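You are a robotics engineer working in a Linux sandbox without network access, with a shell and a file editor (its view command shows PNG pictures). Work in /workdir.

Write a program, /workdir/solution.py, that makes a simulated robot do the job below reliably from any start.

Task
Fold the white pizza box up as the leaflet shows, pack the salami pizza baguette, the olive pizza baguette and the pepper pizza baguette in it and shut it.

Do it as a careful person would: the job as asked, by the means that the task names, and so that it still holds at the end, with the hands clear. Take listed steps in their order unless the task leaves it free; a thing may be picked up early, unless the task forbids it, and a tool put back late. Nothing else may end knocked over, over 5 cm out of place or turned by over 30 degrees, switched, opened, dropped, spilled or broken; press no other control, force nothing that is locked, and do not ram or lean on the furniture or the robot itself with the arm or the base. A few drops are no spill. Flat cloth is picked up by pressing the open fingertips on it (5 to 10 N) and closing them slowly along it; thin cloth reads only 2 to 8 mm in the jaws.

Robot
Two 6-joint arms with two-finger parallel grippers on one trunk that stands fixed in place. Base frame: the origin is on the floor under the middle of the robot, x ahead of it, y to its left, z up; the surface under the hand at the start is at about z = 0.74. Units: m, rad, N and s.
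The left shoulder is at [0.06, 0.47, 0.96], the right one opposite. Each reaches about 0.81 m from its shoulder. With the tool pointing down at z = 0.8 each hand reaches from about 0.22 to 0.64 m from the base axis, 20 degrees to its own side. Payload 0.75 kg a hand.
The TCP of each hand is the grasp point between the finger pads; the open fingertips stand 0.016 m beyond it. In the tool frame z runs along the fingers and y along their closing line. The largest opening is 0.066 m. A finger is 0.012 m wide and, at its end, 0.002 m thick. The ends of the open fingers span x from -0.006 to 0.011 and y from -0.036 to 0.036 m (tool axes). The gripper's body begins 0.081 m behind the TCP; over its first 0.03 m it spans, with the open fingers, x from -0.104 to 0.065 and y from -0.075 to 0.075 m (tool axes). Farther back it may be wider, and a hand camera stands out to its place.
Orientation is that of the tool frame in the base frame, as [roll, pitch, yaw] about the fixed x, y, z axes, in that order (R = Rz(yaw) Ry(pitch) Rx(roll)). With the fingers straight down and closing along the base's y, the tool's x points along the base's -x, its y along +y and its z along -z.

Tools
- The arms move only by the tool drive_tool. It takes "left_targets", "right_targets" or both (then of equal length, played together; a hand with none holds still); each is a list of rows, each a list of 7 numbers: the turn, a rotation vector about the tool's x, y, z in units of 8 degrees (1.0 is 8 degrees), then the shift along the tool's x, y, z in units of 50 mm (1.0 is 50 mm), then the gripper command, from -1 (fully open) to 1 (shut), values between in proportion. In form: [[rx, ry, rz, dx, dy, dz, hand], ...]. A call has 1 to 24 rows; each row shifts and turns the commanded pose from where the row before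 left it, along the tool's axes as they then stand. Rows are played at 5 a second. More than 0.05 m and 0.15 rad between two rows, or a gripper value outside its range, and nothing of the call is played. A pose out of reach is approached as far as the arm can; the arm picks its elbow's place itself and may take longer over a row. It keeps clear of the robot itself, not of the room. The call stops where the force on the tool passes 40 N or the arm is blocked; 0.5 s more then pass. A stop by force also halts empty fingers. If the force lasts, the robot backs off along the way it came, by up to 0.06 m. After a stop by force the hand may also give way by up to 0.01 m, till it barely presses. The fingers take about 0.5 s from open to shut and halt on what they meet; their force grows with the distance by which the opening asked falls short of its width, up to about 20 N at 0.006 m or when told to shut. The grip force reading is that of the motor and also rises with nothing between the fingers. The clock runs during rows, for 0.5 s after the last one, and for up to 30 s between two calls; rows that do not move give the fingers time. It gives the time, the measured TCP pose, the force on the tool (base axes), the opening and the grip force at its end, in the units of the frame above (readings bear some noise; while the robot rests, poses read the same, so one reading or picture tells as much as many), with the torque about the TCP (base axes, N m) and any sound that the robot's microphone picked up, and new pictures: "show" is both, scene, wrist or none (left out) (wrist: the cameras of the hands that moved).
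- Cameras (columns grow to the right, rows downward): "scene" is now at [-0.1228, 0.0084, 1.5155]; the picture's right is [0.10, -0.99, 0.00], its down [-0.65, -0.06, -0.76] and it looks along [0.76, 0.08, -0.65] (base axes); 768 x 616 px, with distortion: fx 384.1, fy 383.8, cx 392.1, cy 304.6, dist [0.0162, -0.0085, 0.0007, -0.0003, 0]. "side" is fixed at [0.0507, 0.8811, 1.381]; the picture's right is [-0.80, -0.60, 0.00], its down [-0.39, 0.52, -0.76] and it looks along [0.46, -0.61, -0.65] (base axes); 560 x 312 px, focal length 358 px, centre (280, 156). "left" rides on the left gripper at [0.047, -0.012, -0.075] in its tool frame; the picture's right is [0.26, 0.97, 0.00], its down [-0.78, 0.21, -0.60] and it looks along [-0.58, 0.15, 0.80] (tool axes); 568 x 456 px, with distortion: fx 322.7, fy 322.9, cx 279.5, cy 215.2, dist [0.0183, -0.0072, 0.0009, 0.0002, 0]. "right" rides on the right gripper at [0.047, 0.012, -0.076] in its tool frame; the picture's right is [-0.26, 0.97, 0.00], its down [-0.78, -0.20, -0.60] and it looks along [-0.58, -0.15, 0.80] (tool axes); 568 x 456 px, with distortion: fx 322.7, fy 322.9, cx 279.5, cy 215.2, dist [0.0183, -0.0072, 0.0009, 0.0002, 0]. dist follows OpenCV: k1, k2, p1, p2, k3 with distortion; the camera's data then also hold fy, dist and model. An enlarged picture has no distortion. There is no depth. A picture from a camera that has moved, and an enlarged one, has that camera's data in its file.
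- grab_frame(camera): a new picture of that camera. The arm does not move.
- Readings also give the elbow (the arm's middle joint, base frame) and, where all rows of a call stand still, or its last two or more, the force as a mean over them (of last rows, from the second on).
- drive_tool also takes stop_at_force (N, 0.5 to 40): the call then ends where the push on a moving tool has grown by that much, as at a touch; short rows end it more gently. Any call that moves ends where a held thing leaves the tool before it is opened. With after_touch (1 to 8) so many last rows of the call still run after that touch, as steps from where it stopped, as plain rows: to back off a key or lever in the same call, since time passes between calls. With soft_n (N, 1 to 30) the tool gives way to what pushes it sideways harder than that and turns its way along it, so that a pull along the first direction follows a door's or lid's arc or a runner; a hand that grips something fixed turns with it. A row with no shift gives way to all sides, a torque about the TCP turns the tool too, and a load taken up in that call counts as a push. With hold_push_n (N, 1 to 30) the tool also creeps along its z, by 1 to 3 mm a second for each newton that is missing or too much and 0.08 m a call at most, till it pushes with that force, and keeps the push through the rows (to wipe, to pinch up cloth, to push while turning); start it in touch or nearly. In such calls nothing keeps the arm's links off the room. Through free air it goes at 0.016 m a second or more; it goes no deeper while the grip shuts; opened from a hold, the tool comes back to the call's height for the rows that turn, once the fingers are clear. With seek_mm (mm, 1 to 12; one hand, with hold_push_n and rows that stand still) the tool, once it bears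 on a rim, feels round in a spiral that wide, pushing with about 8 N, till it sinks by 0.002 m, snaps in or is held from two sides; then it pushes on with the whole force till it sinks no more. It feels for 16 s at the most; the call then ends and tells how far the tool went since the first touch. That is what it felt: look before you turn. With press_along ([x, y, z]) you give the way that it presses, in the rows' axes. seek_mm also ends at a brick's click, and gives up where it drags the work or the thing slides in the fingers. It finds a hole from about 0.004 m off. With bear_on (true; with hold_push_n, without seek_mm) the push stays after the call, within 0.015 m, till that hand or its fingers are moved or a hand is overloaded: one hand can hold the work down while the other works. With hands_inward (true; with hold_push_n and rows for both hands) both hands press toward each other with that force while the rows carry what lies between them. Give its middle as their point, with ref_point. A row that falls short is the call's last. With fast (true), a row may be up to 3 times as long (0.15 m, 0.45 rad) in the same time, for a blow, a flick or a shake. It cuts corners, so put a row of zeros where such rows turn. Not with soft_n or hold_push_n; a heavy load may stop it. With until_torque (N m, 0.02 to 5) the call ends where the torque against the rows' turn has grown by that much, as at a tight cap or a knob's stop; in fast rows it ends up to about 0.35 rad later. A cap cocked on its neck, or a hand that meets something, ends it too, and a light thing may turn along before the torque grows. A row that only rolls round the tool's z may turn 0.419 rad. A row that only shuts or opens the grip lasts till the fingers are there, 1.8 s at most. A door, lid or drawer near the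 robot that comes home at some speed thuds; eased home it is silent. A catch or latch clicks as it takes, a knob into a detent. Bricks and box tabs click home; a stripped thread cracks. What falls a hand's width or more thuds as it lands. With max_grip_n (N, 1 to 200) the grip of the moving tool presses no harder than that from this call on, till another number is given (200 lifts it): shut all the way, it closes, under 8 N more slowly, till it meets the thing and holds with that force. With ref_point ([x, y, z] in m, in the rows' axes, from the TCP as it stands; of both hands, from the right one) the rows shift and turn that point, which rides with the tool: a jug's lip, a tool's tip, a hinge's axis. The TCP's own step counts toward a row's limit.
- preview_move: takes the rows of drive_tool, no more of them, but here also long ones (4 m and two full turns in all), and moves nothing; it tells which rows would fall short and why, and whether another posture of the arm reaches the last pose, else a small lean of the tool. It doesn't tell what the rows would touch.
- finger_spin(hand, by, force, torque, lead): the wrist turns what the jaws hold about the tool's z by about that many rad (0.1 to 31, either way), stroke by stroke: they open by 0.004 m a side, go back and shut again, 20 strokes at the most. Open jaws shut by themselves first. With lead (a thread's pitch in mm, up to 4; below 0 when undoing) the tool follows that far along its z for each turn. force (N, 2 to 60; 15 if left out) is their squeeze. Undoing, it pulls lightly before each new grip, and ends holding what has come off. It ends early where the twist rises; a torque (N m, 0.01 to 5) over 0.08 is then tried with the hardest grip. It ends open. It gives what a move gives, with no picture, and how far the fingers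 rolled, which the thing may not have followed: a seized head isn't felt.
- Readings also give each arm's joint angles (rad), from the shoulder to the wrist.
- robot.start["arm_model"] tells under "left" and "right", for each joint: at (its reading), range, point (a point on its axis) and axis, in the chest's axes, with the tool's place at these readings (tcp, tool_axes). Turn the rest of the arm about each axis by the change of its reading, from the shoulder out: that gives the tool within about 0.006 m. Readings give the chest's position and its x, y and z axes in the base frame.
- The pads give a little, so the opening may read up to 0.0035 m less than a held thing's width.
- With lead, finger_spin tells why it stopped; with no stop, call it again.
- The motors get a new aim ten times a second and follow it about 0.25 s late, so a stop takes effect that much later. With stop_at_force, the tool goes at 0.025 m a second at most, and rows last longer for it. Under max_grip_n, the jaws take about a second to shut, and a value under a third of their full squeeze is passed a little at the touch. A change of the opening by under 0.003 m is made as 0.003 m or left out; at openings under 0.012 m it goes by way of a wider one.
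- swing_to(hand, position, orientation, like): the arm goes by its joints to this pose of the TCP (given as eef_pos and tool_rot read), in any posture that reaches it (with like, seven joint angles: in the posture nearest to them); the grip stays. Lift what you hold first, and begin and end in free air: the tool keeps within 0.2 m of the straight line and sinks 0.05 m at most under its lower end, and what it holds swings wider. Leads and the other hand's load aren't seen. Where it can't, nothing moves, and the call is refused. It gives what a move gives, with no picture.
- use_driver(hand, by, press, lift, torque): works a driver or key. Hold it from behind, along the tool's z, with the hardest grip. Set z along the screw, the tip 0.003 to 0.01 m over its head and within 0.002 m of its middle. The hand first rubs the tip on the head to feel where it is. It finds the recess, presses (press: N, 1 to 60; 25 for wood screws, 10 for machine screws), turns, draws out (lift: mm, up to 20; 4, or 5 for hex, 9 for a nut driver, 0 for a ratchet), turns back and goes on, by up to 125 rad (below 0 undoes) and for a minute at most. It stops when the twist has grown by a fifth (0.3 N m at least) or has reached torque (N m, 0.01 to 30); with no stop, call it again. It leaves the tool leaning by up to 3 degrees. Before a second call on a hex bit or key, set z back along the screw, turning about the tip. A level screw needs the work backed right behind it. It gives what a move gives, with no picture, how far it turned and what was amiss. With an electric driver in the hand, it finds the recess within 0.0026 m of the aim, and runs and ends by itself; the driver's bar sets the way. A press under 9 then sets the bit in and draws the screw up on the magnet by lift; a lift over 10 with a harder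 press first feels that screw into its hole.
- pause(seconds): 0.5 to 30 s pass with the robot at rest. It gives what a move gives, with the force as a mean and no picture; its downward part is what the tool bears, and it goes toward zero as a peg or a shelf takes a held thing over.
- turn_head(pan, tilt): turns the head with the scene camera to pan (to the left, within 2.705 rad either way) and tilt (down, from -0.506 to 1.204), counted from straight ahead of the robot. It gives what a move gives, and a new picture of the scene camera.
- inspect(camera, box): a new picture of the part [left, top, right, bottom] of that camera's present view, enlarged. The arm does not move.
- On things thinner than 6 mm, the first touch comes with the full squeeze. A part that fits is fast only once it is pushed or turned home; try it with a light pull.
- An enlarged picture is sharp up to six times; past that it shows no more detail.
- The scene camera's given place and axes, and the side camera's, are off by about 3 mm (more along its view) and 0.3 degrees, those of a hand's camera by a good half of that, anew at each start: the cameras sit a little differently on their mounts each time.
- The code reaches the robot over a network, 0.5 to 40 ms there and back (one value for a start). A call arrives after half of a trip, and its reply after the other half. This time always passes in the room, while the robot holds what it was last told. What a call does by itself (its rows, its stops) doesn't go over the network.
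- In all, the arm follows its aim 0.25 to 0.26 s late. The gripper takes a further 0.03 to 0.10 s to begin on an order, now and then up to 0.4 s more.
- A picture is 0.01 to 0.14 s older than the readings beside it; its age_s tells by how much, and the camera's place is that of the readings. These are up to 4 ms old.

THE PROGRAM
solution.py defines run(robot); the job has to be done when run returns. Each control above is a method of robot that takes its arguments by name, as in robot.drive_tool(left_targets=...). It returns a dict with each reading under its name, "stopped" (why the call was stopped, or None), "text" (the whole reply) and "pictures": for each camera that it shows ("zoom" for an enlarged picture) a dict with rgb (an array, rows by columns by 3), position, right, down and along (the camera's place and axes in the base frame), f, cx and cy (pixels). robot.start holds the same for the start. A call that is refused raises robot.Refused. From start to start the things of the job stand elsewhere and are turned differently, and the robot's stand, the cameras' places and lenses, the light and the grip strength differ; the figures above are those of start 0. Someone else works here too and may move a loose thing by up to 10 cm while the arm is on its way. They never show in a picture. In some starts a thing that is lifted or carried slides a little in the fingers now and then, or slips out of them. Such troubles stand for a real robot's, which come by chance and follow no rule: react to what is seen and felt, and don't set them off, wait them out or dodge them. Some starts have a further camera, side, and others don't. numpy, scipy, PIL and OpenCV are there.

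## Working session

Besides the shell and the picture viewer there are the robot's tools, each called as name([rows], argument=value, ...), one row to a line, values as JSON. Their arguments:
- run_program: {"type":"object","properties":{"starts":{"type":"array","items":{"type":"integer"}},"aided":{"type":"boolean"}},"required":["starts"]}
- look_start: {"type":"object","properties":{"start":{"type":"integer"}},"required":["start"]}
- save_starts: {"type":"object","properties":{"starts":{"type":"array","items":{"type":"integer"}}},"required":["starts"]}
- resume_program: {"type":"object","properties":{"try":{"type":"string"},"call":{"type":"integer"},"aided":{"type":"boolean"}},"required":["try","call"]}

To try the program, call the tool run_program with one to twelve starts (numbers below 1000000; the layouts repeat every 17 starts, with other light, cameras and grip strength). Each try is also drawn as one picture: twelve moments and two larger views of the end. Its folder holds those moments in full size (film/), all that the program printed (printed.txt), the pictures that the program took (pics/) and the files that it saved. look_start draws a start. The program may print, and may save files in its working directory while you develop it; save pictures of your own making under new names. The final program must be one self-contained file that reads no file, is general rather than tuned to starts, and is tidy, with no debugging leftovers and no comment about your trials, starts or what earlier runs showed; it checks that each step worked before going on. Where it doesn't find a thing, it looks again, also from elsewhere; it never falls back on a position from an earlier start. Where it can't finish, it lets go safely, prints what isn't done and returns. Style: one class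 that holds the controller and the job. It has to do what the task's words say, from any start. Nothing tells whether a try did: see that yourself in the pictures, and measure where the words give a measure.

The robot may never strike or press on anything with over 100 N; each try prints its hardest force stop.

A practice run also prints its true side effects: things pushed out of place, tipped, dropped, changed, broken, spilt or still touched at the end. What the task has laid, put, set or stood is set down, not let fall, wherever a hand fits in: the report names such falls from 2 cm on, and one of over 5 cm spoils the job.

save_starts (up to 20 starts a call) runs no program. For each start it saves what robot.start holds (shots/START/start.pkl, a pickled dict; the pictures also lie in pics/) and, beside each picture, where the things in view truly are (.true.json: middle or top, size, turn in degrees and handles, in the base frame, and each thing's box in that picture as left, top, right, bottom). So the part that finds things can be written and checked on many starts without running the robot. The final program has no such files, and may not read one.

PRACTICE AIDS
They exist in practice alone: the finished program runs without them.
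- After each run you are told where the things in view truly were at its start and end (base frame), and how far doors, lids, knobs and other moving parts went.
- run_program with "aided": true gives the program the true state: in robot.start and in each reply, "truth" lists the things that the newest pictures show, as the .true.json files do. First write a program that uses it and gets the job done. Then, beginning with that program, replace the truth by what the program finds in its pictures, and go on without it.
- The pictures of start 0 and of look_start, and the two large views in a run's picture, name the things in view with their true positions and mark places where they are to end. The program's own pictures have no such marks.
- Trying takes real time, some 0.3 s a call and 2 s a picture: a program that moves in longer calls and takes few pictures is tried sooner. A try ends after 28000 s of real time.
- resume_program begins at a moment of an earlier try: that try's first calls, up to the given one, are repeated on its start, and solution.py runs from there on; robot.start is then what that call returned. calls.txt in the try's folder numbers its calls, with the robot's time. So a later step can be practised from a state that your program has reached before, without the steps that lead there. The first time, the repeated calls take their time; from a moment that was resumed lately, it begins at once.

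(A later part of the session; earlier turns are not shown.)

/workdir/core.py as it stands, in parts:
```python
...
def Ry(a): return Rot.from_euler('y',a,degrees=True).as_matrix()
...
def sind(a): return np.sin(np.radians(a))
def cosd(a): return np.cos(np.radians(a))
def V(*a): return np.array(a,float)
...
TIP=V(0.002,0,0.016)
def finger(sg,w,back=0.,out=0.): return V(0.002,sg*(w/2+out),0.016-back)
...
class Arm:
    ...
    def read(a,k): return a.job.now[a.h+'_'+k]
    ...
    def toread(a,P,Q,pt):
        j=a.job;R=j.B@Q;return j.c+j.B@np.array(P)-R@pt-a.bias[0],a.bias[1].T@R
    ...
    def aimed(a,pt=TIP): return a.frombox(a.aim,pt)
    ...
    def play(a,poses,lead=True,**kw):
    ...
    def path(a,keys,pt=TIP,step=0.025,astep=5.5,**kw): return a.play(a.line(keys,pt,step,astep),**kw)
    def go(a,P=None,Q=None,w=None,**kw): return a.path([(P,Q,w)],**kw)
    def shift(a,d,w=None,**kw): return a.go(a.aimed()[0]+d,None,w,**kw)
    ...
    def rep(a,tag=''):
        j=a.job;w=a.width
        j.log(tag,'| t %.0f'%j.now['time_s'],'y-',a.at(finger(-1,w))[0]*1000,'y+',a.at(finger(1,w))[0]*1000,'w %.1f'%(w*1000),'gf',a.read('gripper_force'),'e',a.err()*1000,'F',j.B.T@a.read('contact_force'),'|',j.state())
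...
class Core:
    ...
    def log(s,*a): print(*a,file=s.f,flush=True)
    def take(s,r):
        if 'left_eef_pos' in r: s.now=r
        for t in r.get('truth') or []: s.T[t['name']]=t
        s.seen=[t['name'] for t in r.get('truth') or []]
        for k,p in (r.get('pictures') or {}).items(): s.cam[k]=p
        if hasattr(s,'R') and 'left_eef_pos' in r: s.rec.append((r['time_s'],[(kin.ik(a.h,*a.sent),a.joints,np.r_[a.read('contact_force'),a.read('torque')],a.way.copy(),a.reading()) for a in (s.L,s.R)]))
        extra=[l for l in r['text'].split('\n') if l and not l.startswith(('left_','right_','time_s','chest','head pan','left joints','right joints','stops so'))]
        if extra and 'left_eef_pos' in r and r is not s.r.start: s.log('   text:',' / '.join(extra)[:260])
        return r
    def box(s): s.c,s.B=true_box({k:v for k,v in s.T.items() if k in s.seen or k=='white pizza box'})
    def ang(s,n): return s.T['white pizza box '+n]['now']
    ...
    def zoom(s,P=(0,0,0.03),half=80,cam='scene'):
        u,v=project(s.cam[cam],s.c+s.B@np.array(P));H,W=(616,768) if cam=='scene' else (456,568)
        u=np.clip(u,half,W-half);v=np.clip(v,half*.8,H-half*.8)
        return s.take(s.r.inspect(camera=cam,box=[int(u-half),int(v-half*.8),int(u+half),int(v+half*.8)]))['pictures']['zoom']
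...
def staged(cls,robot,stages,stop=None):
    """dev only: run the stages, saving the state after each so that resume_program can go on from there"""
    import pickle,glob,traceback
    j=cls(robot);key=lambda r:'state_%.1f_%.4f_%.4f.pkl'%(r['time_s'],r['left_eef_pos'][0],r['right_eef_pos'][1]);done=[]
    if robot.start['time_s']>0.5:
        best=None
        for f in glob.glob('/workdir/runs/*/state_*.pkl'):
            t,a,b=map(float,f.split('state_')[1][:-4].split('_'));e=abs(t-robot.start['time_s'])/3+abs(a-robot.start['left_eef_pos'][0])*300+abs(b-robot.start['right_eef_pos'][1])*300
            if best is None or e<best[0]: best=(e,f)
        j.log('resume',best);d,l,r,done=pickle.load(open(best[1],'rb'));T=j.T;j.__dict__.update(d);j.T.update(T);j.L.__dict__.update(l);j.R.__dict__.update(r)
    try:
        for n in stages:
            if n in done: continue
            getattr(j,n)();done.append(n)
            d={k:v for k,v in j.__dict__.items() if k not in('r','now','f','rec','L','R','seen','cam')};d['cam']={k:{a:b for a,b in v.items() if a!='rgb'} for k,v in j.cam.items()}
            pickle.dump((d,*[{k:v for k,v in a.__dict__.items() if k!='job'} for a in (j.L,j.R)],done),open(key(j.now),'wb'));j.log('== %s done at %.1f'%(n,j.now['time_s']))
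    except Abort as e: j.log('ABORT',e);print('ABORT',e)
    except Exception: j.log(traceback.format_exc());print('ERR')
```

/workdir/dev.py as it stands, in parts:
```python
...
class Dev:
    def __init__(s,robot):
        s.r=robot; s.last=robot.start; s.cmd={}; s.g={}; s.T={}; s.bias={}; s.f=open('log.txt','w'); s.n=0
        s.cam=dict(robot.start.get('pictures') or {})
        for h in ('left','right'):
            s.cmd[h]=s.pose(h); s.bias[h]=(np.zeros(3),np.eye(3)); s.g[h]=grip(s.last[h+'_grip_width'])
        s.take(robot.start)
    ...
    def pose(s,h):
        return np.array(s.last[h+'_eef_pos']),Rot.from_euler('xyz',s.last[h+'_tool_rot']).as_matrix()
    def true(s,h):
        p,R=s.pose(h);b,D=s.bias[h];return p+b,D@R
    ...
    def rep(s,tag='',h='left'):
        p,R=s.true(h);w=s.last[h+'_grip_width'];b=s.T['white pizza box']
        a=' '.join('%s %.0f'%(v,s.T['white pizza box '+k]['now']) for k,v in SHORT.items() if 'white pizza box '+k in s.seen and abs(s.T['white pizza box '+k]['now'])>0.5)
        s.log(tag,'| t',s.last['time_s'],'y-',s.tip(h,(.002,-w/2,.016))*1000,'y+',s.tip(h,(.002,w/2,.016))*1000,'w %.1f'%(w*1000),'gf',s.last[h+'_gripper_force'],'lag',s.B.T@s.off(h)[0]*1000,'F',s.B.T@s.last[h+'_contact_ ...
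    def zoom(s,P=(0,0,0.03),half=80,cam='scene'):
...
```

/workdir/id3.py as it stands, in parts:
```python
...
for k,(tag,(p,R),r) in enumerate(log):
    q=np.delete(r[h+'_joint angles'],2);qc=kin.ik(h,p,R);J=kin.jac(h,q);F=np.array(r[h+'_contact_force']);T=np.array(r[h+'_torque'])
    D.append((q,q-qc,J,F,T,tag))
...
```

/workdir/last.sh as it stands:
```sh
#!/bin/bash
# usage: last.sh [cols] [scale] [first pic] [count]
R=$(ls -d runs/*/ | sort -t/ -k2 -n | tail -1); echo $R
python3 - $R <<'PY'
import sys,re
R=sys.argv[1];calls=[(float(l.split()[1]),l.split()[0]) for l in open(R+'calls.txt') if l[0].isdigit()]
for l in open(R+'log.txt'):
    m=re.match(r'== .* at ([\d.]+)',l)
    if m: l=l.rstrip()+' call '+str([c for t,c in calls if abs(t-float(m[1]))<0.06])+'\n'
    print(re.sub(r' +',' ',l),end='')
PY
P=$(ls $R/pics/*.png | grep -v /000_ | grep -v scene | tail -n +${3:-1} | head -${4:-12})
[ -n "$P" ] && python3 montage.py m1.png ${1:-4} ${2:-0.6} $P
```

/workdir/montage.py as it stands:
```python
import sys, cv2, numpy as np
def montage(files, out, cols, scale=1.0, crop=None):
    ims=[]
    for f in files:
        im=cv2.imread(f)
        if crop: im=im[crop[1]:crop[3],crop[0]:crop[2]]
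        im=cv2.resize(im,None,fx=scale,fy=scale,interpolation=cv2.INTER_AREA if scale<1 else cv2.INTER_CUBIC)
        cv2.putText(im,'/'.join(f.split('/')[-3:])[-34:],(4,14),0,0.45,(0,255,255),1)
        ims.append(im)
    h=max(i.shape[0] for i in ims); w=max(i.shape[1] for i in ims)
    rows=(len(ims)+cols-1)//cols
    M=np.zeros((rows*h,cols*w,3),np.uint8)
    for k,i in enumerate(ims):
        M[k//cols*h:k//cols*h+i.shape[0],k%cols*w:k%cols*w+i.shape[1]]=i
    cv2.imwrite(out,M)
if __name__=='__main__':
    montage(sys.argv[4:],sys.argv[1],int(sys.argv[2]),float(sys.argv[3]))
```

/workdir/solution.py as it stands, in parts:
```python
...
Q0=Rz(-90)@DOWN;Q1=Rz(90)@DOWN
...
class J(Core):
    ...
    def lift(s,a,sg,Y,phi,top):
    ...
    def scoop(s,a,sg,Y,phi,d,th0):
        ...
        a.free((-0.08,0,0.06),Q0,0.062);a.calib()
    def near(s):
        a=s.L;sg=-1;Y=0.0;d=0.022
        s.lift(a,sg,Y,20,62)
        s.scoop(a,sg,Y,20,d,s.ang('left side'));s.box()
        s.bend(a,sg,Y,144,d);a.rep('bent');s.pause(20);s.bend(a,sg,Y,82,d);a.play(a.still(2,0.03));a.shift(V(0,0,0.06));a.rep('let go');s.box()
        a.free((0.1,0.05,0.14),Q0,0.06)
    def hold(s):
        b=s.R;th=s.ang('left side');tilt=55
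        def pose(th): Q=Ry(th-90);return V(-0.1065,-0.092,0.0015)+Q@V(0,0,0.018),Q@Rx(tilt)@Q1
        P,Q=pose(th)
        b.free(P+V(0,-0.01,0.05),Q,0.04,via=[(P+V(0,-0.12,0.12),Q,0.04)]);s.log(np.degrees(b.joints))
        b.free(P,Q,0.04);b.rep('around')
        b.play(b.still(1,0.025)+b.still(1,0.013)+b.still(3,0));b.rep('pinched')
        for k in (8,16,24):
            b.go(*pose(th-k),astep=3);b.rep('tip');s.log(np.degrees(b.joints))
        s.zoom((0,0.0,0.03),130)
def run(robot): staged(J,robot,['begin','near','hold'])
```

```bash
cd /workdir
python3 - <<'EOF'
s=open('/workdir/solution.py').read()
i=s.index('    def near(s):')
s=s[:i]+'''    def near(s):
        a=s.L;sg=-1;Y=0.075;d=0.022
        s.lift(a,sg,Y,20,62)
        s.scoop(a,sg,Y,20,d,s.ang('left side'));s.box()
    def stand(s):
        a=s.L;Y=0.075;d=0.022
        pt=TIP+V(0,0,H-d);keys=[];s.xF=xF=0.04
        for k in np.linspace(0,1,9)[1:]:
            rho=75*k;th=68-40*k;F=0.156+(xF-0.156)*k**1.5
            keys.append(((F-0.2625*cosd(rho),Y,0.004+0.2625*sind(rho)-0.002*k),Ry(rho-90+th)@Q0,None))
        a.path(keys,pt,step=0.015);a.rep('stand');s.log(np.degrees(a.joints))
    def deep(s):
        a=s.L;Y=0.075;d=0.022;rho=75
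        N=a.aimed(TIP+V(0,0,H-d))[0];Q=Ry(rho-90)@Q0;u=Q[:,2];n=Q[:,1];w=0.04
        P0,Qa=a.aimed()
        a.path([(P0-Qa[:,1]*0.002,Qa,0.013),(P0-Qa[:,1]*0.002,Qa,w)],finger(-1,0)*0+TIP) if 0 else None
        a.play([(*a.toread(P0,Qa,finger(-1,w_)),w_) for w_ in (0.014,0.022,0.03,0.04)]);a.rep('open')
        a.path([(N-n*0.002,Q,w),(N-n*0.002+u*0.022,Q,w)],finger(-1,w),step=0.008);a.rep('slid');s.zoom((0,0.05,0.2),110)
        a.play([(*a.toread(N+u*0.022,Q,finger(-1,w_)),w_) for w_ in (0.033,0.026,0.019,0.013,0,0,0)]);a.rep('deep');s.zoom((0,0.05,0.2),110)
    def buckle(s):
        a=s.L;Y=0.075;pt=TIP+V(0,0,0.213-0.022);Hh,Q=a.aimed(pt);E=Hh+Q[:,2]*H
        a.shift(V(0,0,-0.004));a.rep('press')
        for om,rho in ((70,80),(62,82),(52,84),(40,86),(28,88),(15,90)):
            a.go(E+V(-H*cosd(om),0,H*sind(om)-0.004),Ry(rho-90)@Q0,pt=pt,step=0.006,astep=2);a.rep('om %d'%om)
        s.zoom((0,0.05,0.1),170)
def run(robot): staged(J,robot,['begin','near','stand','deep','buckle'])
'''
open('/workdir/solution.py','w').write(s)
EOF
```

```text
(no output)
```

run_program(starts=[2], aided=true)

```text
start 2: the program ran to its end; ended at 64 s after 40 calls; force stops 0; side effects: pizza carton left side is still touched; picture: runs/031_start2/film.png
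truly, at the start (base frame, m): white pizza box middle [0.461, 0.281, 0.741], turned -3.0 degrees; salami pizza baguette middle [0.536, -0.107, 0.754], turned 87.0 degrees; white pizza box inside top [0.461, 0.283, 0.743], turned -3.0 degrees; olive pizza baguette middle [0.456, -0.097, 0.754], turned 85.0 degrees; pepper pizza baguette middle [0.377, -0.086, 0.754], turned 83.0 degrees; white pizza box left side middle [0.33, 0.287, 0.741], turned to 0.0 degrees (shut 90.0, open 0.0); white pizza box front wall middle [0.455, 0.15, 0.741], turned to -0.0 degrees (shut 90.0, open 0.0); white pizza box left front ear middle [0.324, 0.155, 0.741], turned to -0.0 degrees (shut 90.0, open 0.0); white pizza box wall top middle [0.454, 0.122, 0.741], turned to -0.0 degrees (shut 90.0, open 0.0); white pizza box left back ear middle [0.336, 0.418, 0.741], turned to 0.0 degrees (shut 90.0, open 0.0); white pizza box back wall middle [0.467, 0.412, 0.741], turned to 0.0 degrees (shut 90.0, open 0.0); baking tray middle [0.456, -0.097, 0.746], turned 85.0 degrees; white pizza box inner wall middle [0.453, 0.095, 0.741], turned to 0.0 degrees (shut 90.0, open 0.0); white pizza box right side middle [0.592, 0.275, 0.741], turned to 0.0 degrees (shut 90.0, open 0.0); white pizza box right front ear middle [0.586, 0.143, 0.741], turned to -0.0 degrees (shut 90.0, open 0.0); white pizza box right back ear middle [0.598, 0.406, 0.741], turned to 0.0 degrees (shut 90.0, open 0.0)
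truly, at the end (base frame, m): white pizza box middle [0.517, 0.271, 0.855], turned -8.0 degrees; salami pizza baguette middle [0.536, -0.107, 0.754], turned 87.0 degrees; white pizza box inside top [0.518, 0.272, 0.856], turned -8.0 degrees; olive pizza baguette middle [0.456, -0.097, 0.754], turned 85.0 degrees; pepper pizza baguette middle [0.377, -0.086, 0.754], turned 83.0 degrees; white pizza box left back ear middle [0.451, 0.413, 0.946], turned to 0.1 degrees (shut 90.0, open 0.0); white pizza box left side middle [0.44, 0.283, 0.954], turned to 44.5 degrees (shut 90.0, open 0.0); white pizza box back wall middle [0.528, 0.401, 0.848], turned to 0.8 degrees (shut 90.0, open 0.0); white pizza box left lid wing middle [0.455, 0.542, 0.927], turned to 0.0 degrees (shut 90.0, open 0.0); white pizza box left front ear middle [0.429, 0.151, 0.961], turned to -0.0 degrees (shut 90.0, open 0.0); white pizza box lid middle [0.541, 0.526, 0.843], turned to 1.0 degrees (shut 90.0, open 0.0); white pizza box front wall middle [0.506, 0.14, 0.862], turned to 0.0 degrees (shut 90.0, open 0.0); white pizza box wall top middle [0.503, 0.112, 0.864], turned to -0.0 degrees (shut 90.0, open 0.0); white pizza box right back ear middle [0.621, 0.388, 0.757], turned to 1.7 degrees (shut 90.0, open 0.0); white pizza box right side middle [0.61, 0.258, 0.764], turned to 0.1 degrees (shut 90.0, open 0.0); white pizza box inner wall middle [0.501, 0.085, 0.866], turned to -0.0 degrees (shut 90.0, open 0.0)
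truly, parts that move: white pizza box left side turns from 90 (shut) to 0 (open) degrees: 0 at the start, 0 to 62.5 on the way, 44.5 at the end; white pizza box front wall turns from 90 (shut) to 0 (open) degrees: -0 at the start, -0 to 0.2 on the way, 0 at the end; white pizza box left front ear turns from 90 (shut) to 0 (open) degrees: -0 at the start, -0 to -0 on the way, -0 at the end; white pizza box wall top turns from 90 (shut) to 0 (open) degrees: -0 at the start, -0 to -0 on the way, -0 at the end; white pizza box left back ear turns from 90 (shut) to 0 (open) degrees: 0 at the start, 0 to 0.1 on the way, 0.1 at the end; white pizza box back wall turns from 90 (shut) to 0 (open) degrees: 0 at the start, -2 to 0.8 on the way, 0.8 at the end; white pizza box inner wall turns from 90 (shut) to 0 (open) degrees: 0 at the start, 0 to 0 on the way, -0 at the end; white pizza box right side turns from 90 (shut) to 0 (open) degrees: 0 at the start, -9.7 to 1.4 on the way, 0.1 at the end
```

```bash
cd /workdir; ./last.sh 3 0.7 2
```

```text
runs/031_start2/
drag | t 12 y- [-48.5 97.6 2.9] y+ [-48.5 97.6 2.9] w 0.0 gf 18.0 e [ 7.4 -0.7 -6.1] F [12.4 -0. 8.2] | box -25 -1 1 y-2 t0 
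calib 134 143 [1.1 0.5 0.8] [-1.8 -1.6 1.4] [-0.3 -0.5 -1.3]
== begin done at 16.4 call ['9']
squeezed | t 31 y- [-142.3 73.6 -13.9] y+ [-96.7 73.5 3.7] w 48.9 gf 6.5 e [ 5.9 -1.5 0.8] F [-6.2 2.6 10.8] | box 3 0 1 y-2 t0 
rolled | t 35 y- [-131.3 73. 33.9] y+ [-99.9 72.7 6.7] w 41.6 gf 16.6 e [ 5.1 -2.1 1.5] F [ 0.4 -0.7 15.5] | box 4 -5 1 y-5 t0 LS 62
let go | t 37 y- [-160.1 74.5 57.6] y+ [-94.6 74.2 57.5] w 65.5 gf 0.1 e [-0.4 -0.7 -4.9] F [ 7.5 -1.8 -3.3] | box 7 -5 1 y-5 t0 LS 30
beside | t 43 y- [-150.2 72.3 4.4] y+ [-103.6 71.9 21.5] w 49.6 gf 0.0 e [-0.9 -2.9 1.7] F [-5.1 1.6 2.5] | box -0 -0 1 y-5 t0 LS 30
pinched | t 47 y- [-117.7 73.3 27.5] y+ [-114.5 73.2 28.6] w 3.4 gf 22.8 e [-1.7 -1.7 0.2] F [-0.5 -0.5 -1.9] | box 4 -1 2 y-5 t0 LS 62
== near done at 46.6 call ['26']
stand | t 52 y- [-23.8 76.8 279.8] y+ [-21.9 76.8 279.3] w 2.0 gf 23.6 e [-1.1 1.8 -2.8] F [-10.2 1.4 -5.5] | box 7 8 148 y-3 t72 LS 31 RS 1 BW -2 LID -1
[ 16.6 15.9 74.6 1.4 102.8 -76.2]
== stand done at 51.5 call ['27']
open | t 53 y- [-22.2 77.7 281.2] y+ [ 17. 78.7 272.1] w 40.2 gf 0.2 e [-0.3 3.2 -1.2] F [-13. 1.5 -4.9] | box 9 8 148 y-4 t72 LS 31 RS 1 BW -2 LID -1
slid | t 55 y- [-21.7 78.4 248.1] y+ [ 16.5 78.6 260.1] w 40.0 gf 0.0 e [ 2.2 3.5 15.1] F [-0.7 -1. 27.6] | box 19 7 149 y-2 t71 LS 32 RS -9 BW -2 LID -1
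deep | t 57 y- [-24.2 78.1 232.3] y+ [-22.2 78.1 232.9] w 2.0 gf 22.9 e [-1. 3.1 -1.7] F [ 9. -1.5 1.5] | box 46 1 137 y-10 t53 LS 22 BW -1 LID -1
== deep done at 57.1 call ['31', '32']
press | t 58 y- [-23.7 77.4 229.4] y+ [-21.8 77.4 229.9] w 2.0 gf 22.9 e [-0.5 2.4 -0.7] F [1.2 0.3 4.3] | box 47 0 134 y-10 t52 LS 22
om 70 | t 59 y- [-12. 77. 231.4] y+ [-10. 77. 231.8] w 2.0 gf 22.4 e [-0.9 2. -1. ] F [-10. 1.4 -1.2] | box 55 0 134 y-10 t54 LS 26 BW 1
om 62 | t 60 y- [-12.5 77.6 229.4] y+ [-10.5 77.6 229.6] w 2.0 gf 23.3 e [-1.7 2.6 -1.3] F [-9.5 1.4 -0.2] | box 55 0 132 y-10 t54 LS 28 RB 1 BW 1 LID 1
om 52 | t 61 y- [-12.1 77.8 225.6] y+ [-10.1 77.8 225.9] w 2.0 gf 23.1 e [-0.6 2.8 -1.2] F [-9. 1.8 0.3] | box 57 1 130 y-10 t52 LS 31 RB 1 BW 1 LID 1
om 40 | t 62 y- [-13. 77.5 219.4] y+ [-11. 77.5 219.6] w 2.0 gf 23.6 e [-0.7 2.5 -0.8] F [-10.8 2.1 -0.6] | box 59 1 126 y-9 t50 LS 35 RB 2 BW 1 LID 1
om 28 | t 63 y- [-13. 77.1 210.7] y+ [-11. 77.1 210.8] w 2.0 gf 22.7 e [-1.6 2.1 -1.3] F [-9.6 2.3 -1.1] | box 63 1 121 y-9 t47 LS 40 RB 2 BW 1 LID 1
om 15 | t 64 y- [ -9.6 77.4 201.1] y+ [ -7.6 77.4 201.2] w 2.0 gf 23.1 e [-0.7 2.4 -0.6] F [-10.5 1. 0.4] | box 71 3 115 y-8 t44 LS 44 RB 2 BW 1 LID 1
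== buckle done at 63.6 call ['39', '40']
```

View /workdir/m1.png

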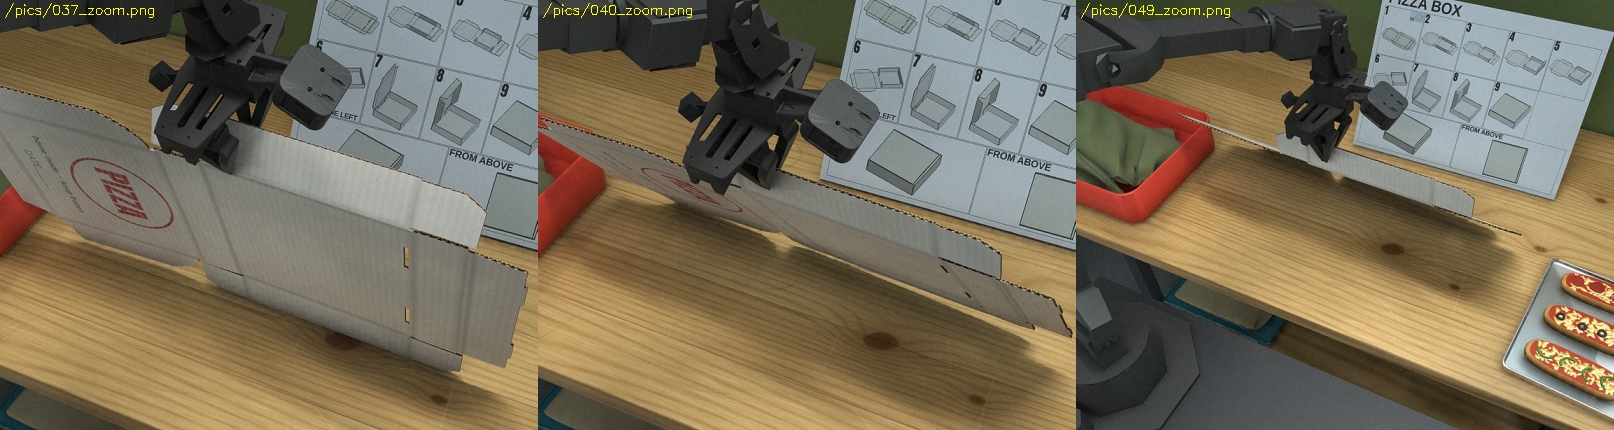

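```bash
cd /workdir; python3 - <<'EOF'
s=open('/workdir/solution.py').read()
i=s.index('    def stand(s):')
s=s[:i]+'''    def stand(s):
        a=s.L;Y=0.075;d=0.022
        pt=TIP+V(0,0,H-d);keys=[];s.xF=xF=-0.04
        for k in np.linspace(0,1,11)[1:]:
            rho=96*k;th=68-42*k;F=0.156+(xF-0.156)*k**1.5
            keys.append(((F-0.2625*cosd(rho),Y,0.004+0.2625*sind(rho)+0.002*k),Ry(rho-90+th)@Q0,None))
        a.path(keys,pt,step=0.015);a.rep('stand');s.log(np.degrees(a.joints))
    def buckle(s):
        a=s.L
        for k in range(8):
            a.shift(V(0,0,-0.004));a.rep('push')
        s.zoom((0,0.05,0.1),170)
def run(robot): staged(J,robot,['begin','near','stand','buckle'])
'''
open('/workdir/solution.py','w').write(s)
EOF
```

```text
(no output)
```

resume_program(try="031_start2", call=26, aided=true)

```text
start 2: the program ran to its end; ended at 47 s after 0 calls; force stops 0; side effects: pizza carton left side is still touched; picture: runs/032_start2/film.png
truly, at the start (base frame, m): white pizza box middle [0.461, 0.281, 0.741], turned -3.0 degrees; salami pizza baguette middle [0.536, -0.107, 0.754], turned 87.0 degrees; white pizza box inside top [0.461, 0.283, 0.743], turned -3.0 degrees; olive pizza baguette middle [0.456, -0.097, 0.754], turned 85.0 degrees; pepper pizza baguette middle [0.377, -0.086, 0.754], turned 83.0 degrees; white pizza box left side middle [0.33, 0.287, 0.741], turned to 0.0 degrees (shut 90.0, open 0.0); white pizza box front wall middle [0.455, 0.15, 0.741], turned to -0.0 degrees (shut 90.0, open 0.0); white pizza box left front ear middle [0.324, 0.155, 0.741], turned to -0.0 degrees (shut 90.0, open 0.0); white pizza box wall top middle [0.454, 0.122, 0.741], turned to -0.0 degrees (shut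 90.0, open 0.0); white pizza box left back ear middle [0.336, 0.418, 0.741], turned to 0.0 degrees (shut 90.0, open 0.0); white pizza box back wall middle [0.467, 0.412, 0.741], turned to 0.0 degrees (shut 90.0, open 0.0); baking tray middle [0.456, -0.097, 0.746], turned 85.0 degrees; white pizza box inner wall middle [0.453, 0.095, 0.741], turned to 0.0 degrees (shut 90.0, open 0.0); white pizza box right side middle [0.592, 0.275, 0.741], turned to 0.0 degrees (shut 90.0, open 0.0); white pizza box right front ear middle [0.586, 0.143, 0.741], turned to -0.0 degrees (shut 90.0, open 0.0); white pizza box right back ear middle [0.598, 0.406, 0.741], turned to 0.0 degrees (shut 90.0, open 0.0)
truly, at the end (base frame, m): white pizza box middle [0.446, 0.275, 0.742], turned -5.0 degrees; salami pizza baguette middle [0.536, -0.107, 0.754], turned 87.0 degrees; white pizza box inside top [0.446, 0.277, 0.743], turned -5.0 degrees; olive pizza baguette middle [0.456, -0.097, 0.754], turned 85.0 degrees; pepper pizza baguette middle [0.377, -0.086, 0.754], turned 83.0 degrees; white pizza box left back ear middle [0.341, 0.417, 0.764], turned to 0.1 degrees (shut 90.0, open 0.0); white pizza box left side middle [0.328, 0.287, 0.764], turned to 61.5 degrees (shut 90.0, open 0.0); white pizza box back wall middle [0.459, 0.406, 0.742], turned to -0.0 degrees (shut 90.0, open 0.0); white pizza box left lid wing middle [0.35, 0.546, 0.742], turned to 0.0 degrees (shut 90.0, open 0.0); white pizza box left front ear middle [0.316, 0.155, 0.764], turned to -0.0 degrees (shut 90.0, open 0.0); white pizza box lid middle [0.471, 0.531, 0.742], turned to -0.0 degrees (shut 90.0, open 0.0); white pizza box front wall middle [0.434, 0.145, 0.742], turned to 0.2 degrees (shut 90.0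, open 0.0); white pizza box wall top middle [0.431, 0.117, 0.742], turned to -0.0 degrees (shut 90.0, open 0.0); white pizza box right back ear middle [0.589, 0.393, 0.742], turned to 0.1 degrees (shut 90.0, open 0.0); white pizza box right side middle [0.577, 0.263, 0.742], turned to 0.2 degrees (shut 90.0, open 0.0); white pizza box inner wall middle [0.428, 0.09, 0.742], turned to -0.0 degrees (shut 90.0, open 0.0)
truly, parts that move: white pizza box left side turns from 90 (shut) to 0 (open) degrees: 0 at the start, 0 to 62.5 on the way, 61.5 at the end; white pizza box front wall turns from 90 (shut) to 0 (open) degrees: -0 at the start, -0 to 0.2 on the way, 0.2 at the end; white pizza box left front ear turns from 90 (shut) to 0 (open) degrees: -0 at the start, -0 to -0 on the way, -0 at the end; white pizza box wall top turns from 90 (shut) to 0 (open) degrees: -0 at the start, -0 to -0 on the way, -0 at the end; white pizza box left back ear turns from 90 (shut) to 0 (open) degrees: 0 at the start, 0 to 0.1 on the way, 0.1 at the end; white pizza box back wall turns from 90 (shut) to 0 (open) degrees: 0 at the start, 0 to 0.1 on the way, -0 at the end; white pizza box inner wall turns from 90 (shut) to 0 (open) degrees: 0 at the start, 0 to 0 on the way, -0 at the end; white pizza box right side turns from 90 (shut) to 0 (open) degrees: 0 at the start, 0 to 0.2 on the way, 0.2 at the end
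ABORT out of reach left [ 455.8  349.1 1045.4] [ 14.6  33.2  49.2   6.2 127.  -77. ]
```

```bash
cd /workdir; ./last.sh 3 0.7 1
```

```text
runs/032_start2/
resume (0.05999999999999339, '/workdir/runs/031_start2/state_46.6_0.3287_-0.2525.pkl')
ABORT out of reach left [ 455.8 349.1 1045.4] [ 14.6 33.2 49.2 6.2 127. -77. ]ls: cannot access 'runs/032_start2//pics/*.png': No such file or directory
```

```bash
cd /workdir; cat > dry.py <<'EOF'
"""dry run of solution.py on a perfect robot (truth frozen): python3 dry.py [state pickle | start number]"""
import sys,pickle,os,numpy as np,kin,importlib,glob
from scipy.spatial.transform import Rotation as Rot
class Fake:
    class Refused(Exception): pass
    def __init__(s,arg):
        if arg.isdigit():
            s.start=pickle.load(open('/workdir/shots/%s/start.pkl'%arg,'rb'));import json
            s.start['truth']=[t for f in glob.glob('/workdir/shots/%s/pics/*.true.json'%arg) for t in (lambda j:j if isinstance(j,list) else j['things'])(json.load(open(f)))]
            s.p={h:(np.array(s.start[h+'_eef_pos']),Rot.from_euler('xyz',s.start[h+'_tool_rot']).as_matrix()) for h in('left','right')};s.w={'left':.066,'right':.066};s.t=0;s.truth=s.start['truth']
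        else:
            d,l,r,done=pickle.load(open(arg,'rb'));t,a,b=map(float,arg.split('state_')[1][:-4].split('_'))
            s.p={'left':l['sent'],'right':r['sent']};s.w={'left':l['w'],'right':r['w']};s.t=t;s.truth=list(d['T'].values());s.start=s.reply();s.start['left_eef_pos'][0]=a;s.start['right_eef_pos'][1]=b
    def reply(s):
        r={'time_s':s.t,'text':'','stopped':None,'truth':s.truth,'pictures':{'zoom':None}}
        for h,(p,R) in s.p.items():
            q=kin.ik(h,p,R);q=np.zeros(6) if q is None else q
            r.update({h+'_eef_pos':list(p),h+'_tool_rot':list(Rot.from_matrix(R).as_euler('xyz')),h+'_grip_width':max(s.w[h],0.002),h+'_gripper_force':20,h+'_contact_force':[0,0,0],h+'_torque':[0,0,0],h+'_joint angles':list(np.insert(q,2,0))})
        return r
    def drive_tool(s,left_targets=None,right_targets=None,**k):
        for h,rows in(('left',left_targets),('right',right_targets)):
            for r in rows or []:
                p,R=s.p[h];s.p[h]=(p+R@np.array(r[3:6])*.05,R@Rot.from_rotvec(np.radians(8)*np.array(r[:3])).as_matrix());s.w[h]=(1-r[6])*.033
        s.t+=.5+.2*len(left_targets or right_targets);return s.reply()
    def __getattr__(s,n): return lambda **k:s.reply()
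import core
core.lagmodel=lambda q,way:np.zeros(6);core.Arm.calib=lambda *a,**k:None;core.Core.zoom=lambda *a,**k:None;core.Core.grab=lambda *a,**k:None
lo,hi={},{}
_solve=core.Arm.solve
def solve(a,p,R,check=True):
    q=_solve(a,p,R,check)
    if check: lo[a.h]=np.minimum(lo.get(a.h,q),q);hi[a.h]=np.maximum(hi.get(a.h,q),q)
    return q
core.Arm.solve=solve
arg=sys.argv[1]
if not arg.isdigit() and not arg.endswith('.pkl'):
    run,t=arg.split(':');arg=glob.glob('/workdir/runs/%s*/state_%s*.pkl'%(run,t))[0]
os.makedirs('/tmp/dry',exist_ok=True);os.chdir('/tmp/dry')
import solution
solution.run(Fake(arg))
L=open('log.txt').read()
if 'Traceback' in L: print(L[L.index('Traceback'):])
print([l.split()[1] for l in L.split('\n') if l.startswith('==')])
for h in lo: print(h,np.degrees(lo[h]).round(),np.degrees(hi[h]).round())
EOF
sed -i 's/rho=96\*k;th=68-42\*k/rho=94*k;th=68-44*k/; s/s.xF=xF=-0.04/s.xF=xF=-0.07/' solution.py; python3 dry.py 031:46.6
```

```text
ERR
Traceback (most recent call last):
  File "/workdir/core.py", line 177, in staged
    d={k:v for k,v in j.__dict__.items() if k not in('r','now','f','rec','L','R','seen','cam')};d['cam']={k:{a:b for a,b in v.items() if a!='rgb'} for k,v in j.cam.items()}
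                                                                                                                            ^^^^^^^
AttributeError: 'NoneType' object has no attribute 'items'


[]
left [ 15.  -7.  64. -38.  13. -77.] [ 27.  24. 146.   6. 120. -31.]
```

```bash
cd /workdir; sed -i "s/'pictures':{'zoom':None}/'pictures':{}/" dry.py; python3 dry.py 031:46.6
```

```text
['stand', 'buckle']
left [ 15.  -7.  64. -38.  13. -78.] [ 27.  24. 146.   6. 120. -31.]
```

resume_program(try="031_start2", call=26, aided=true)

```text
start 2: the program ran to its end; ended at 58 s after 10 calls; force stops 0; side effects: pizza carton left side is still touched; picture: runs/033_start2/film.png
truly, at the start (base frame, m): white pizza box middle [0.461, 0.281, 0.741], turned -3.0 degrees; salami pizza baguette middle [0.536, -0.107, 0.754], turned 87.0 degrees; white pizza box inside top [0.461, 0.283, 0.743], turned -3.0 degrees; olive pizza baguette middle [0.456, -0.097, 0.754], turned 85.0 degrees; pepper pizza baguette middle [0.377, -0.086, 0.754], turned 83.0 degrees; white pizza box left side middle [0.33, 0.287, 0.741], turned to 0.0 degrees (shut 90.0, open 0.0); white pizza box front wall middle [0.455, 0.15, 0.741], turned to -0.0 degrees (shut 90.0, open 0.0); white pizza box left front ear middle [0.324, 0.155, 0.741], turned to -0.0 degrees (shut 90.0, open 0.0); white pizza box wall top middle [0.454, 0.122, 0.741], turned to -0.0 degrees (shut 90.0, open 0.0); white pizza box left back ear middle [0.336, 0.418, 0.741], turned to 0.0 degrees (shut 90.0, open 0.0); white pizza box back wall middle [0.467, 0.412, 0.741], turned to 0.0 degrees (shut 90.0, open 0.0); baking tray middle [0.456, -0.097, 0.746], turned 85.0 degrees; white pizza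 box inner wall middle [0.453, 0.095, 0.741], turned to 0.0 degrees (shut 90.0, open 0.0); white pizza box right side middle [0.592, 0.275, 0.741], turned to 0.0 degrees (shut 90.0, open 0.0); white pizza box right front ear middle [0.586, 0.143, 0.741], turned to -0.0 degrees (shut 90.0, open 0.0); white pizza box right back ear middle [0.598, 0.406, 0.741], turned to 0.0 degrees (shut 90.0, open 0.0)
truly, at the end (base frame, m): white pizza box middle [0.398, 0.286, 0.894], turned -4.0 degrees; salami pizza baguette middle [0.536, -0.107, 0.754], turned 87.0 degrees; white pizza box inside top [0.4, 0.288, 0.894], turned -4.0 degrees; olive pizza baguette middle [0.456, -0.097, 0.754], turned 85.0 degrees; pepper pizza baguette middle [0.377, -0.086, 0.754], turned 83.0 degrees; white pizza box left back ear middle [0.41, 0.417, 1.016], turned to 0.1 degrees (shut 90.0, open 0.0); white pizza box left side middle [0.4, 0.286, 1.016], turned to 54.5 degrees (shut 90.0, open 0.0); white pizza box back wall middle [0.407, 0.417, 0.893], turned to -1.5 degrees (shut 90.0, open 0.0); white pizza box left lid wing middle [0.393, 0.548, 1.012], turned to 0.0 degrees (shut 90.0, open 0.0); white pizza box left front ear middle [0.391, 0.154, 1.016], turned to -0.0 degrees (shut 90.0, open 0.0); white pizza box lid middle [0.411, 0.543, 0.892], turned to -0.8 degrees (shut 90.0, open 0.0); white pizza box front wall middle [0.389, 0.155, 0.894], turned to 0.2 degrees (shut 90.0, open 0.0); white pizza box wall top middle [0.387, 0.128, 0.894], turned to -0.0 degrees (shut 90.0, open 0.0); white pizza box right back ear middle [0.428, 0.415, 0.764], turned to 0.1 degrees (shut 90.0, open 0.0); white pizza box right side middle [0.418, 0.285, 0.764], turned to 1.4 degrees (shut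 90.0, open 0.0); white pizza box inner wall middle [0.385, 0.1, 0.894], turned to -0.0 degrees (shut 90.0, open 0.0)
truly, parts that move: white pizza box left side turns from 90 (shut) to 0 (open) degrees: 0 at the start, 0 to 61.5 on the way, 54.5 at the end; white pizza box front wall turns from 90 (shut) to 0 (open) degrees: -0 at the start, -0 to 0.2 on the way, 0.2 at the end; white pizza box left front ear turns from 90 (shut) to 0 (open) degrees: -0 at the start, -0 to -0 on the way, -0 at the end; white pizza box wall top turns from 90 (shut) to 0 (open) degrees: -0 at the start, -0 to -0 on the way, -0 at the end; white pizza box left back ear turns from 90 (shut) to 0 (open) degrees: 0 at the start, 0 to 0.1 on the way, 0.1 at the end; white pizza box back wall turns from 90 (shut) to 0 (open) degrees: 0 at the start, -1.7 to 0 on the way, -1.5 at the end; white pizza box inner wall turns from 90 (shut) to 0 (open) degrees: 0 at the start, 0 to 0 on the way, -0 at the end; white pizza box right side turns from 90 (shut) to 0 (open) degrees: 0 at the start, 0 to 1.4 on the way, 1.4 at the end
```

```bash
cd /workdir; ./last.sh 3 0.7 1
```

```text
runs/033_start2/
resume (0.05999999999999339, '/workdir/runs/031_start2/state_46.6_0.3287_-0.2525.pkl')
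stand | t 52 y- [-40. 77.9 291. ] y+ [-38.2 78. 290. ] w 2.0 gf 23.2 e [-0.3 2.9 -1.6] F [-11.9 2.8 -4.8] | box -41 8 156 y3 t85 LS 32 RS 1 BW -2 LID -1
[ 15.6 23.7 64.5 4.3 119.8 -76. ]
== stand done at 51.9 call ['27']
push | t 53 y- [-40.4 78.1 288. ] y+ [-38.5 78.2 287.1] w 2.1 gf 22.6 e [-0.7 3.1 -0.6] F [ 9.4 -1.3 16.2] | box -42 7 155 y-5 t84 LS 35 RS 1 BW -2 LID -1
push | t 53 y- [-41.6 78.2 287. ] y+ [-39.6 78.3 286. ] w 2.2 gf 23.2 e [-1.8 3.2 2.3] F [ 9.1 -1.5 21.2] | box -43 7 154 y-5 t84 LS 38 RS 1 BW -2 LID -1
push | t 54 y- [-41.6 78.2 287.8] y+ [-39.7 78.3 286.8] w 2.2 gf 23.1 e [-1.9 3.2 7.1] F [11.5 -2.8 11.5] | box -42 7 155 y-5 t84 LS 35 RS 1 BW -2 LID -1
push | t 55 y- [-43. 78.2 287.8] y+ [-41. 78.2 286.8] w 2.2 gf 22.3 e [-3.2 3.2 11.2] F [ 8.2 -1.8 15.3] | box -42 7 154 y-5 t84 LS 35 RS 1 BW -2 LID -1
push | t 56 y- [-43.3 78.1 287.7] y+ [-41.3 78.2 286.7] w 2.2 gf 23.2 e [-3.5 3.1 15. ] F [ 9.7 -3.3 19.4] | box -43 7 154 y-5 t84 LS 35 RS 1 BW -2 LID -1
push | t 56 y- [-43.9 78.1 286.5] y+ [-41.3 78.2 285.2] w 2.8 gf 23.4 e [-3.8 3.2 17.7] F [ 8.1 -2.4 21.1] | box -44 7 154 y-5 t83 LS 39 RS 1 BW -2 LID -1
push | t 57 y- [-45.6 78.2 282.9] y+ [-41.4 78.3 280.9] w 4.6 gf 22.6 e [-4.8 3.2 17.7] F [ 0.9 -0.8 29.8] | box -47 7 154 y-5 t82 LS 48 RS 1 BW -2 LID -1
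push | t 58 y- [-46.8 78.2 280.4] y+ [-40.9 78.4 277.4] w 6.6 gf 22.7 e [-5.1 3.3 18.8] F [ 0.5 -0.3 29.2] | box -49 6 154 y-4 t81 LS 54 RS 1 BW -2 LID -1
== buckle done at 57.6 call ['35', '36']
```

```bash
cd /workdir; python3 - <<'EOF'
s=open('/workdir/solution.py').read()
s=s.replace('''        for k in range(8):
            a.shift(V(0,0,-0.004));a.rep('push')''','''        a.shift(V(0,0,-0.004));a.rep('push');Q=a.aimed()[1]
        a.go(a.aimed()[0]+V(0.05,0,0),Ry(-2)@Q,step=0.008);a.rep('over')
        for k in range(8):
            a.shift(V(0,0,-0.004));a.rep('push')''')
open('/workdir/solution.py','w').write(s)
EOF
python3 dry.py 033:51.9
```

```text
ABORT out of reach left [ 465.8  348.2 1042.5] [ 14.6  33.5  48.2   5.5 124.7 -77.4]
[]
left [ 15.  24.  51.   6. 119. -77.] [ 15.  32.  65.   6. 124. -77.]
```

resume_program(try="033_start2", call=27, aided=true)

```text
start 2: the program ran to its end; ended at 53 s after 1 calls; force stops 0; side effects: pizza carton left side is still touched; picture: runs/034_start2/film.png
truly, at the start (base frame, m): white pizza box middle [0.461, 0.281, 0.741], turned -3.0 degrees; salami pizza baguette middle [0.536, -0.107, 0.754], turned 87.0 degrees; white pizza box inside top [0.461, 0.283, 0.743], turned -3.0 degrees; olive pizza baguette middle [0.456, -0.097, 0.754], turned 85.0 degrees; pepper pizza baguette middle [0.377, -0.086, 0.754], turned 83.0 degrees; white pizza box left side middle [0.33, 0.287, 0.741], turned to 0.0 degrees (shut 90.0, open 0.0); white pizza box front wall middle [0.455, 0.15, 0.741], turned to -0.0 degrees (shut 90.0, open 0.0); white pizza box left front ear middle [0.324, 0.155, 0.741], turned to -0.0 degrees (shut 90.0, open 0.0); white pizza box wall top middle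 [0.454, 0.122, 0.741], turned to -0.0 degrees (shut 90.0, open 0.0); white pizza box left back ear middle [0.336, 0.418, 0.741], turned to 0.0 degrees (shut 90.0, open 0.0); white pizza box back wall middle [0.467, 0.412, 0.741], turned to 0.0 degrees (shut 90.0, open 0.0); baking tray middle [0.456, -0.097, 0.746], turned 85.0 degrees; white pizza box inner wall middle [0.453, 0.095, 0.741], turned to 0.0 degrees (shut 90.0, open 0.0); white pizza box right side middle [0.592, 0.275, 0.741], turned to 0.0 degrees (shut 90.0, open 0.0); white pizza box right front ear middle [0.586, 0.143, 0.741], turned to -0.0 degrees (shut 90.0, open 0.0); white pizza box right back ear middle [0.598, 0.406, 0.741], turned to 0.0 degrees (shut 90.0, open 0.0)
truly, at the end (base frame, m): white pizza box middle [0.405, 0.286, 0.895], turned -5.0 degrees; salami pizza baguette middle [0.536, -0.107, 0.754], turned 87.0 degrees; white pizza box inside top [0.406, 0.288, 0.895], turned -5.0 degrees; olive pizza baguette middle [0.456, -0.097, 0.754], turned 85.0 degrees; pepper pizza baguette middle [0.377, -0.086, 0.754], turned 83.0 degrees; white pizza box left back ear middle [0.418, 0.416, 1.022], turned to 0.1 degrees (shut 90.0, open 0.0); white pizza box left side middle [0.407, 0.286, 1.022], turned to 35.4 degrees (shut 90.0, open 0.0); white pizza box back wall middle [0.415, 0.417, 0.894], turned to -1.5 degrees (shut 90.0, open 0.0); white pizza box left lid wing middle [0.409, 0.547, 1.015], turned to 0.0 degrees (shut 90.0, open 0.0); white pizza box left front ear middle [0.396, 0.154, 1.022], turned to -0.0 degrees (shut 90.0, open 0.0); white pizza box lid middle [0.421, 0.543, 0.894], turned to -0.8 degrees (shut 90.0, open 0.0); white pizza box front wall middle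 [0.394, 0.155, 0.895], turned to 0.2 degrees (shut 90.0, open 0.0); white pizza box wall top middle [0.392, 0.127, 0.895], turned to -0.0 degrees (shut 90.0, open 0.0); white pizza box right back ear middle [0.429, 0.415, 0.764], turned to 0.1 degrees (shut 90.0, open 0.0); white pizza box right side middle [0.418, 0.285, 0.764], turned to 1.4 degrees (shut 90.0, open 0.0); white pizza box inner wall middle [0.39, 0.1, 0.895], turned to -0.0 degrees (shut 90.0, open 0.0)
truly, parts that move: white pizza box left side turns from 90 (shut) to 0 (open) degrees: 0 at the start, 0 to 61.5 on the way, 35.4 at the end; white pizza box front wall turns from 90 (shut) to 0 (open) degrees: -0 at the start, -0 to 0.2 on the way, 0.2 at the end; white pizza box left front ear turns from 90 (shut) to 0 (open) degrees: -0 at the start, -0 to -0 on the way, -0 at the end; white pizza box wall top turns from 90 (shut) to 0 (open) degrees: -0 at the start, -0 to -0 on the way, -0 at the end; white pizza box left back ear turns from 90 (shut) to 0 (open) degrees: 0 at the start, 0 to 0.1 on the way, 0.1 at the end; white pizza box back wall turns from 90 (shut) to 0 (open) degrees: 0 at the start, -1.7 to 0 on the way, -1.5 at the end; white pizza box inner wall turns from 90 (shut) to 0 (open) degrees: 0 at the start, 0 to 0 on the way, -0 at the end; white pizza box right side turns from 90 (shut) to 0 (open) degrees: 0 at the start, 0 to 1.4 on the way, 1.4 at the end
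ABORT out of reach left [ 465.8  348.2 1042.5] [ 14.6  33.5  48.2   5.5 124.7 -77.4]
```

```bash
cd /workdir; ./last.sh 3 0.7 1
```

```text
runs/034_start2/
resume (0.05999999999999339, '/workdir/runs/033_start2/state_51.9_0.4234_-0.2524.pkl')
push | t 53 y- [-40.2 78. 288. ] y+ [-38.4 78.1 287.1] w 2.1 gf 23.0 e [-0.6 3.1 -0.6] F [ 9.4 -1.2 15.8] | box -42 7 155 y-5 t84 LS 35 RS 1 BW -2 LID -1
ABORT out of reach left [ 465.8 348.2 1042.5] [ 14.6 33.5 48.2 5.5 124.7 -77.4]ls: cannot access 'runs/034_start2//pics/*.png': No such file or directory
```

```bash
cd /workdir; python3 - <<'EOF'
s=open('/workdir/solution.py').read()
i=s.index('    def stand(s):')
s=s[:i]+'''    def stand(s):
        a=s.L;Y=0.075;d=0.022
        pt=TIP+V(0,0,H-d);keys=[];s.xF=xF=0.02
        for k in np.linspace(0,1,9)[1:]:
            rho=73*k;th=68-38*k;F=0.156+(xF-0.156)*k**1.5
            keys.append(((F-0.2625*cosd(rho),Y,0.004+0.2625*sind(rho)-0.001*k),Ry(rho-90+th)@Q0,None))
        a.path(keys,pt,step=0.015);a.rep('stand');s.log(np.degrees(a.joints))
    def deep(s):
        a=s.L;Y=0.075;d=0.022;rho=73;w=0.045;D=0.022
        N=a.aimed(TIP+V(0,0,H-d))[0];Q=Ry(rho-90)@Q0;u=Q[:,2];n=Q[:,1]
        E,Qa=a.aimed(TIP-V(0,0,d));Qb=Ry(10)@Qa
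        a.play([(*a.toread(E,Qa,finger(-1,w_,d)),w_) for w_ in (0.014,0.022,0.03,0.038,w)]);a.rep('open')
        a.go(E,Qb,w,pt=finger(-1,w,d))
        a.go(E,Qb,w,pt=finger(-1,w,H+D-0.006),step=0.01);a.rep('slid');s.zoom((0,0.05,0.25),90)
        a.go(N-n*0.002,Q,w,pt=finger(-1,w,D),step=0.008,astep=4);a.rep('turned');s.zoom((0,0.05,0.25),90)
        a.play([(*a.toread(N,Q,finger(-1,w_,D)),w_) for w_ in (0.037,0.029,0.021,0.013,0,0,0)]);a.rep('deep');s.zoom((0,0.05,0.25),90)
    def buckle(s):
        a=s.L;Y=0.075;pt=TIP+V(0,0,0.213-0.022);Hh,Q=a.aimed(pt);E=Hh+Q[:,2]*H
        a.go(E+V(0,0,-0.003),Ry(82-90)@Q0,pt=pt+V(0,0,H),step=0.006,astep=2);a.rep('press')
        for om,rho in ((72,84),(62,86),(52,88),(40,90),(28,92),(15,94)):
            a.go(E+V(-H*cosd(om),0,H*sind(om)-0.004),Ry(rho-90)@Q0,pt=pt,step=0.006,astep=2);a.rep('om %d'%om)
        s.zoom((0,0.05,0.1),170)
def run(robot): staged(J,robot,['begin','near','stand','deep','buckle'])
'''
open('/workdir/solution.py','w').write(s)
EOF
python3 dry.py 031:46.6
```

```text
['stand', 'deep', 'buckle']
left [ 16.  -8.  70. -35.  13. -78.] [ 27.  21. 146.   5. 112. -33.]
```

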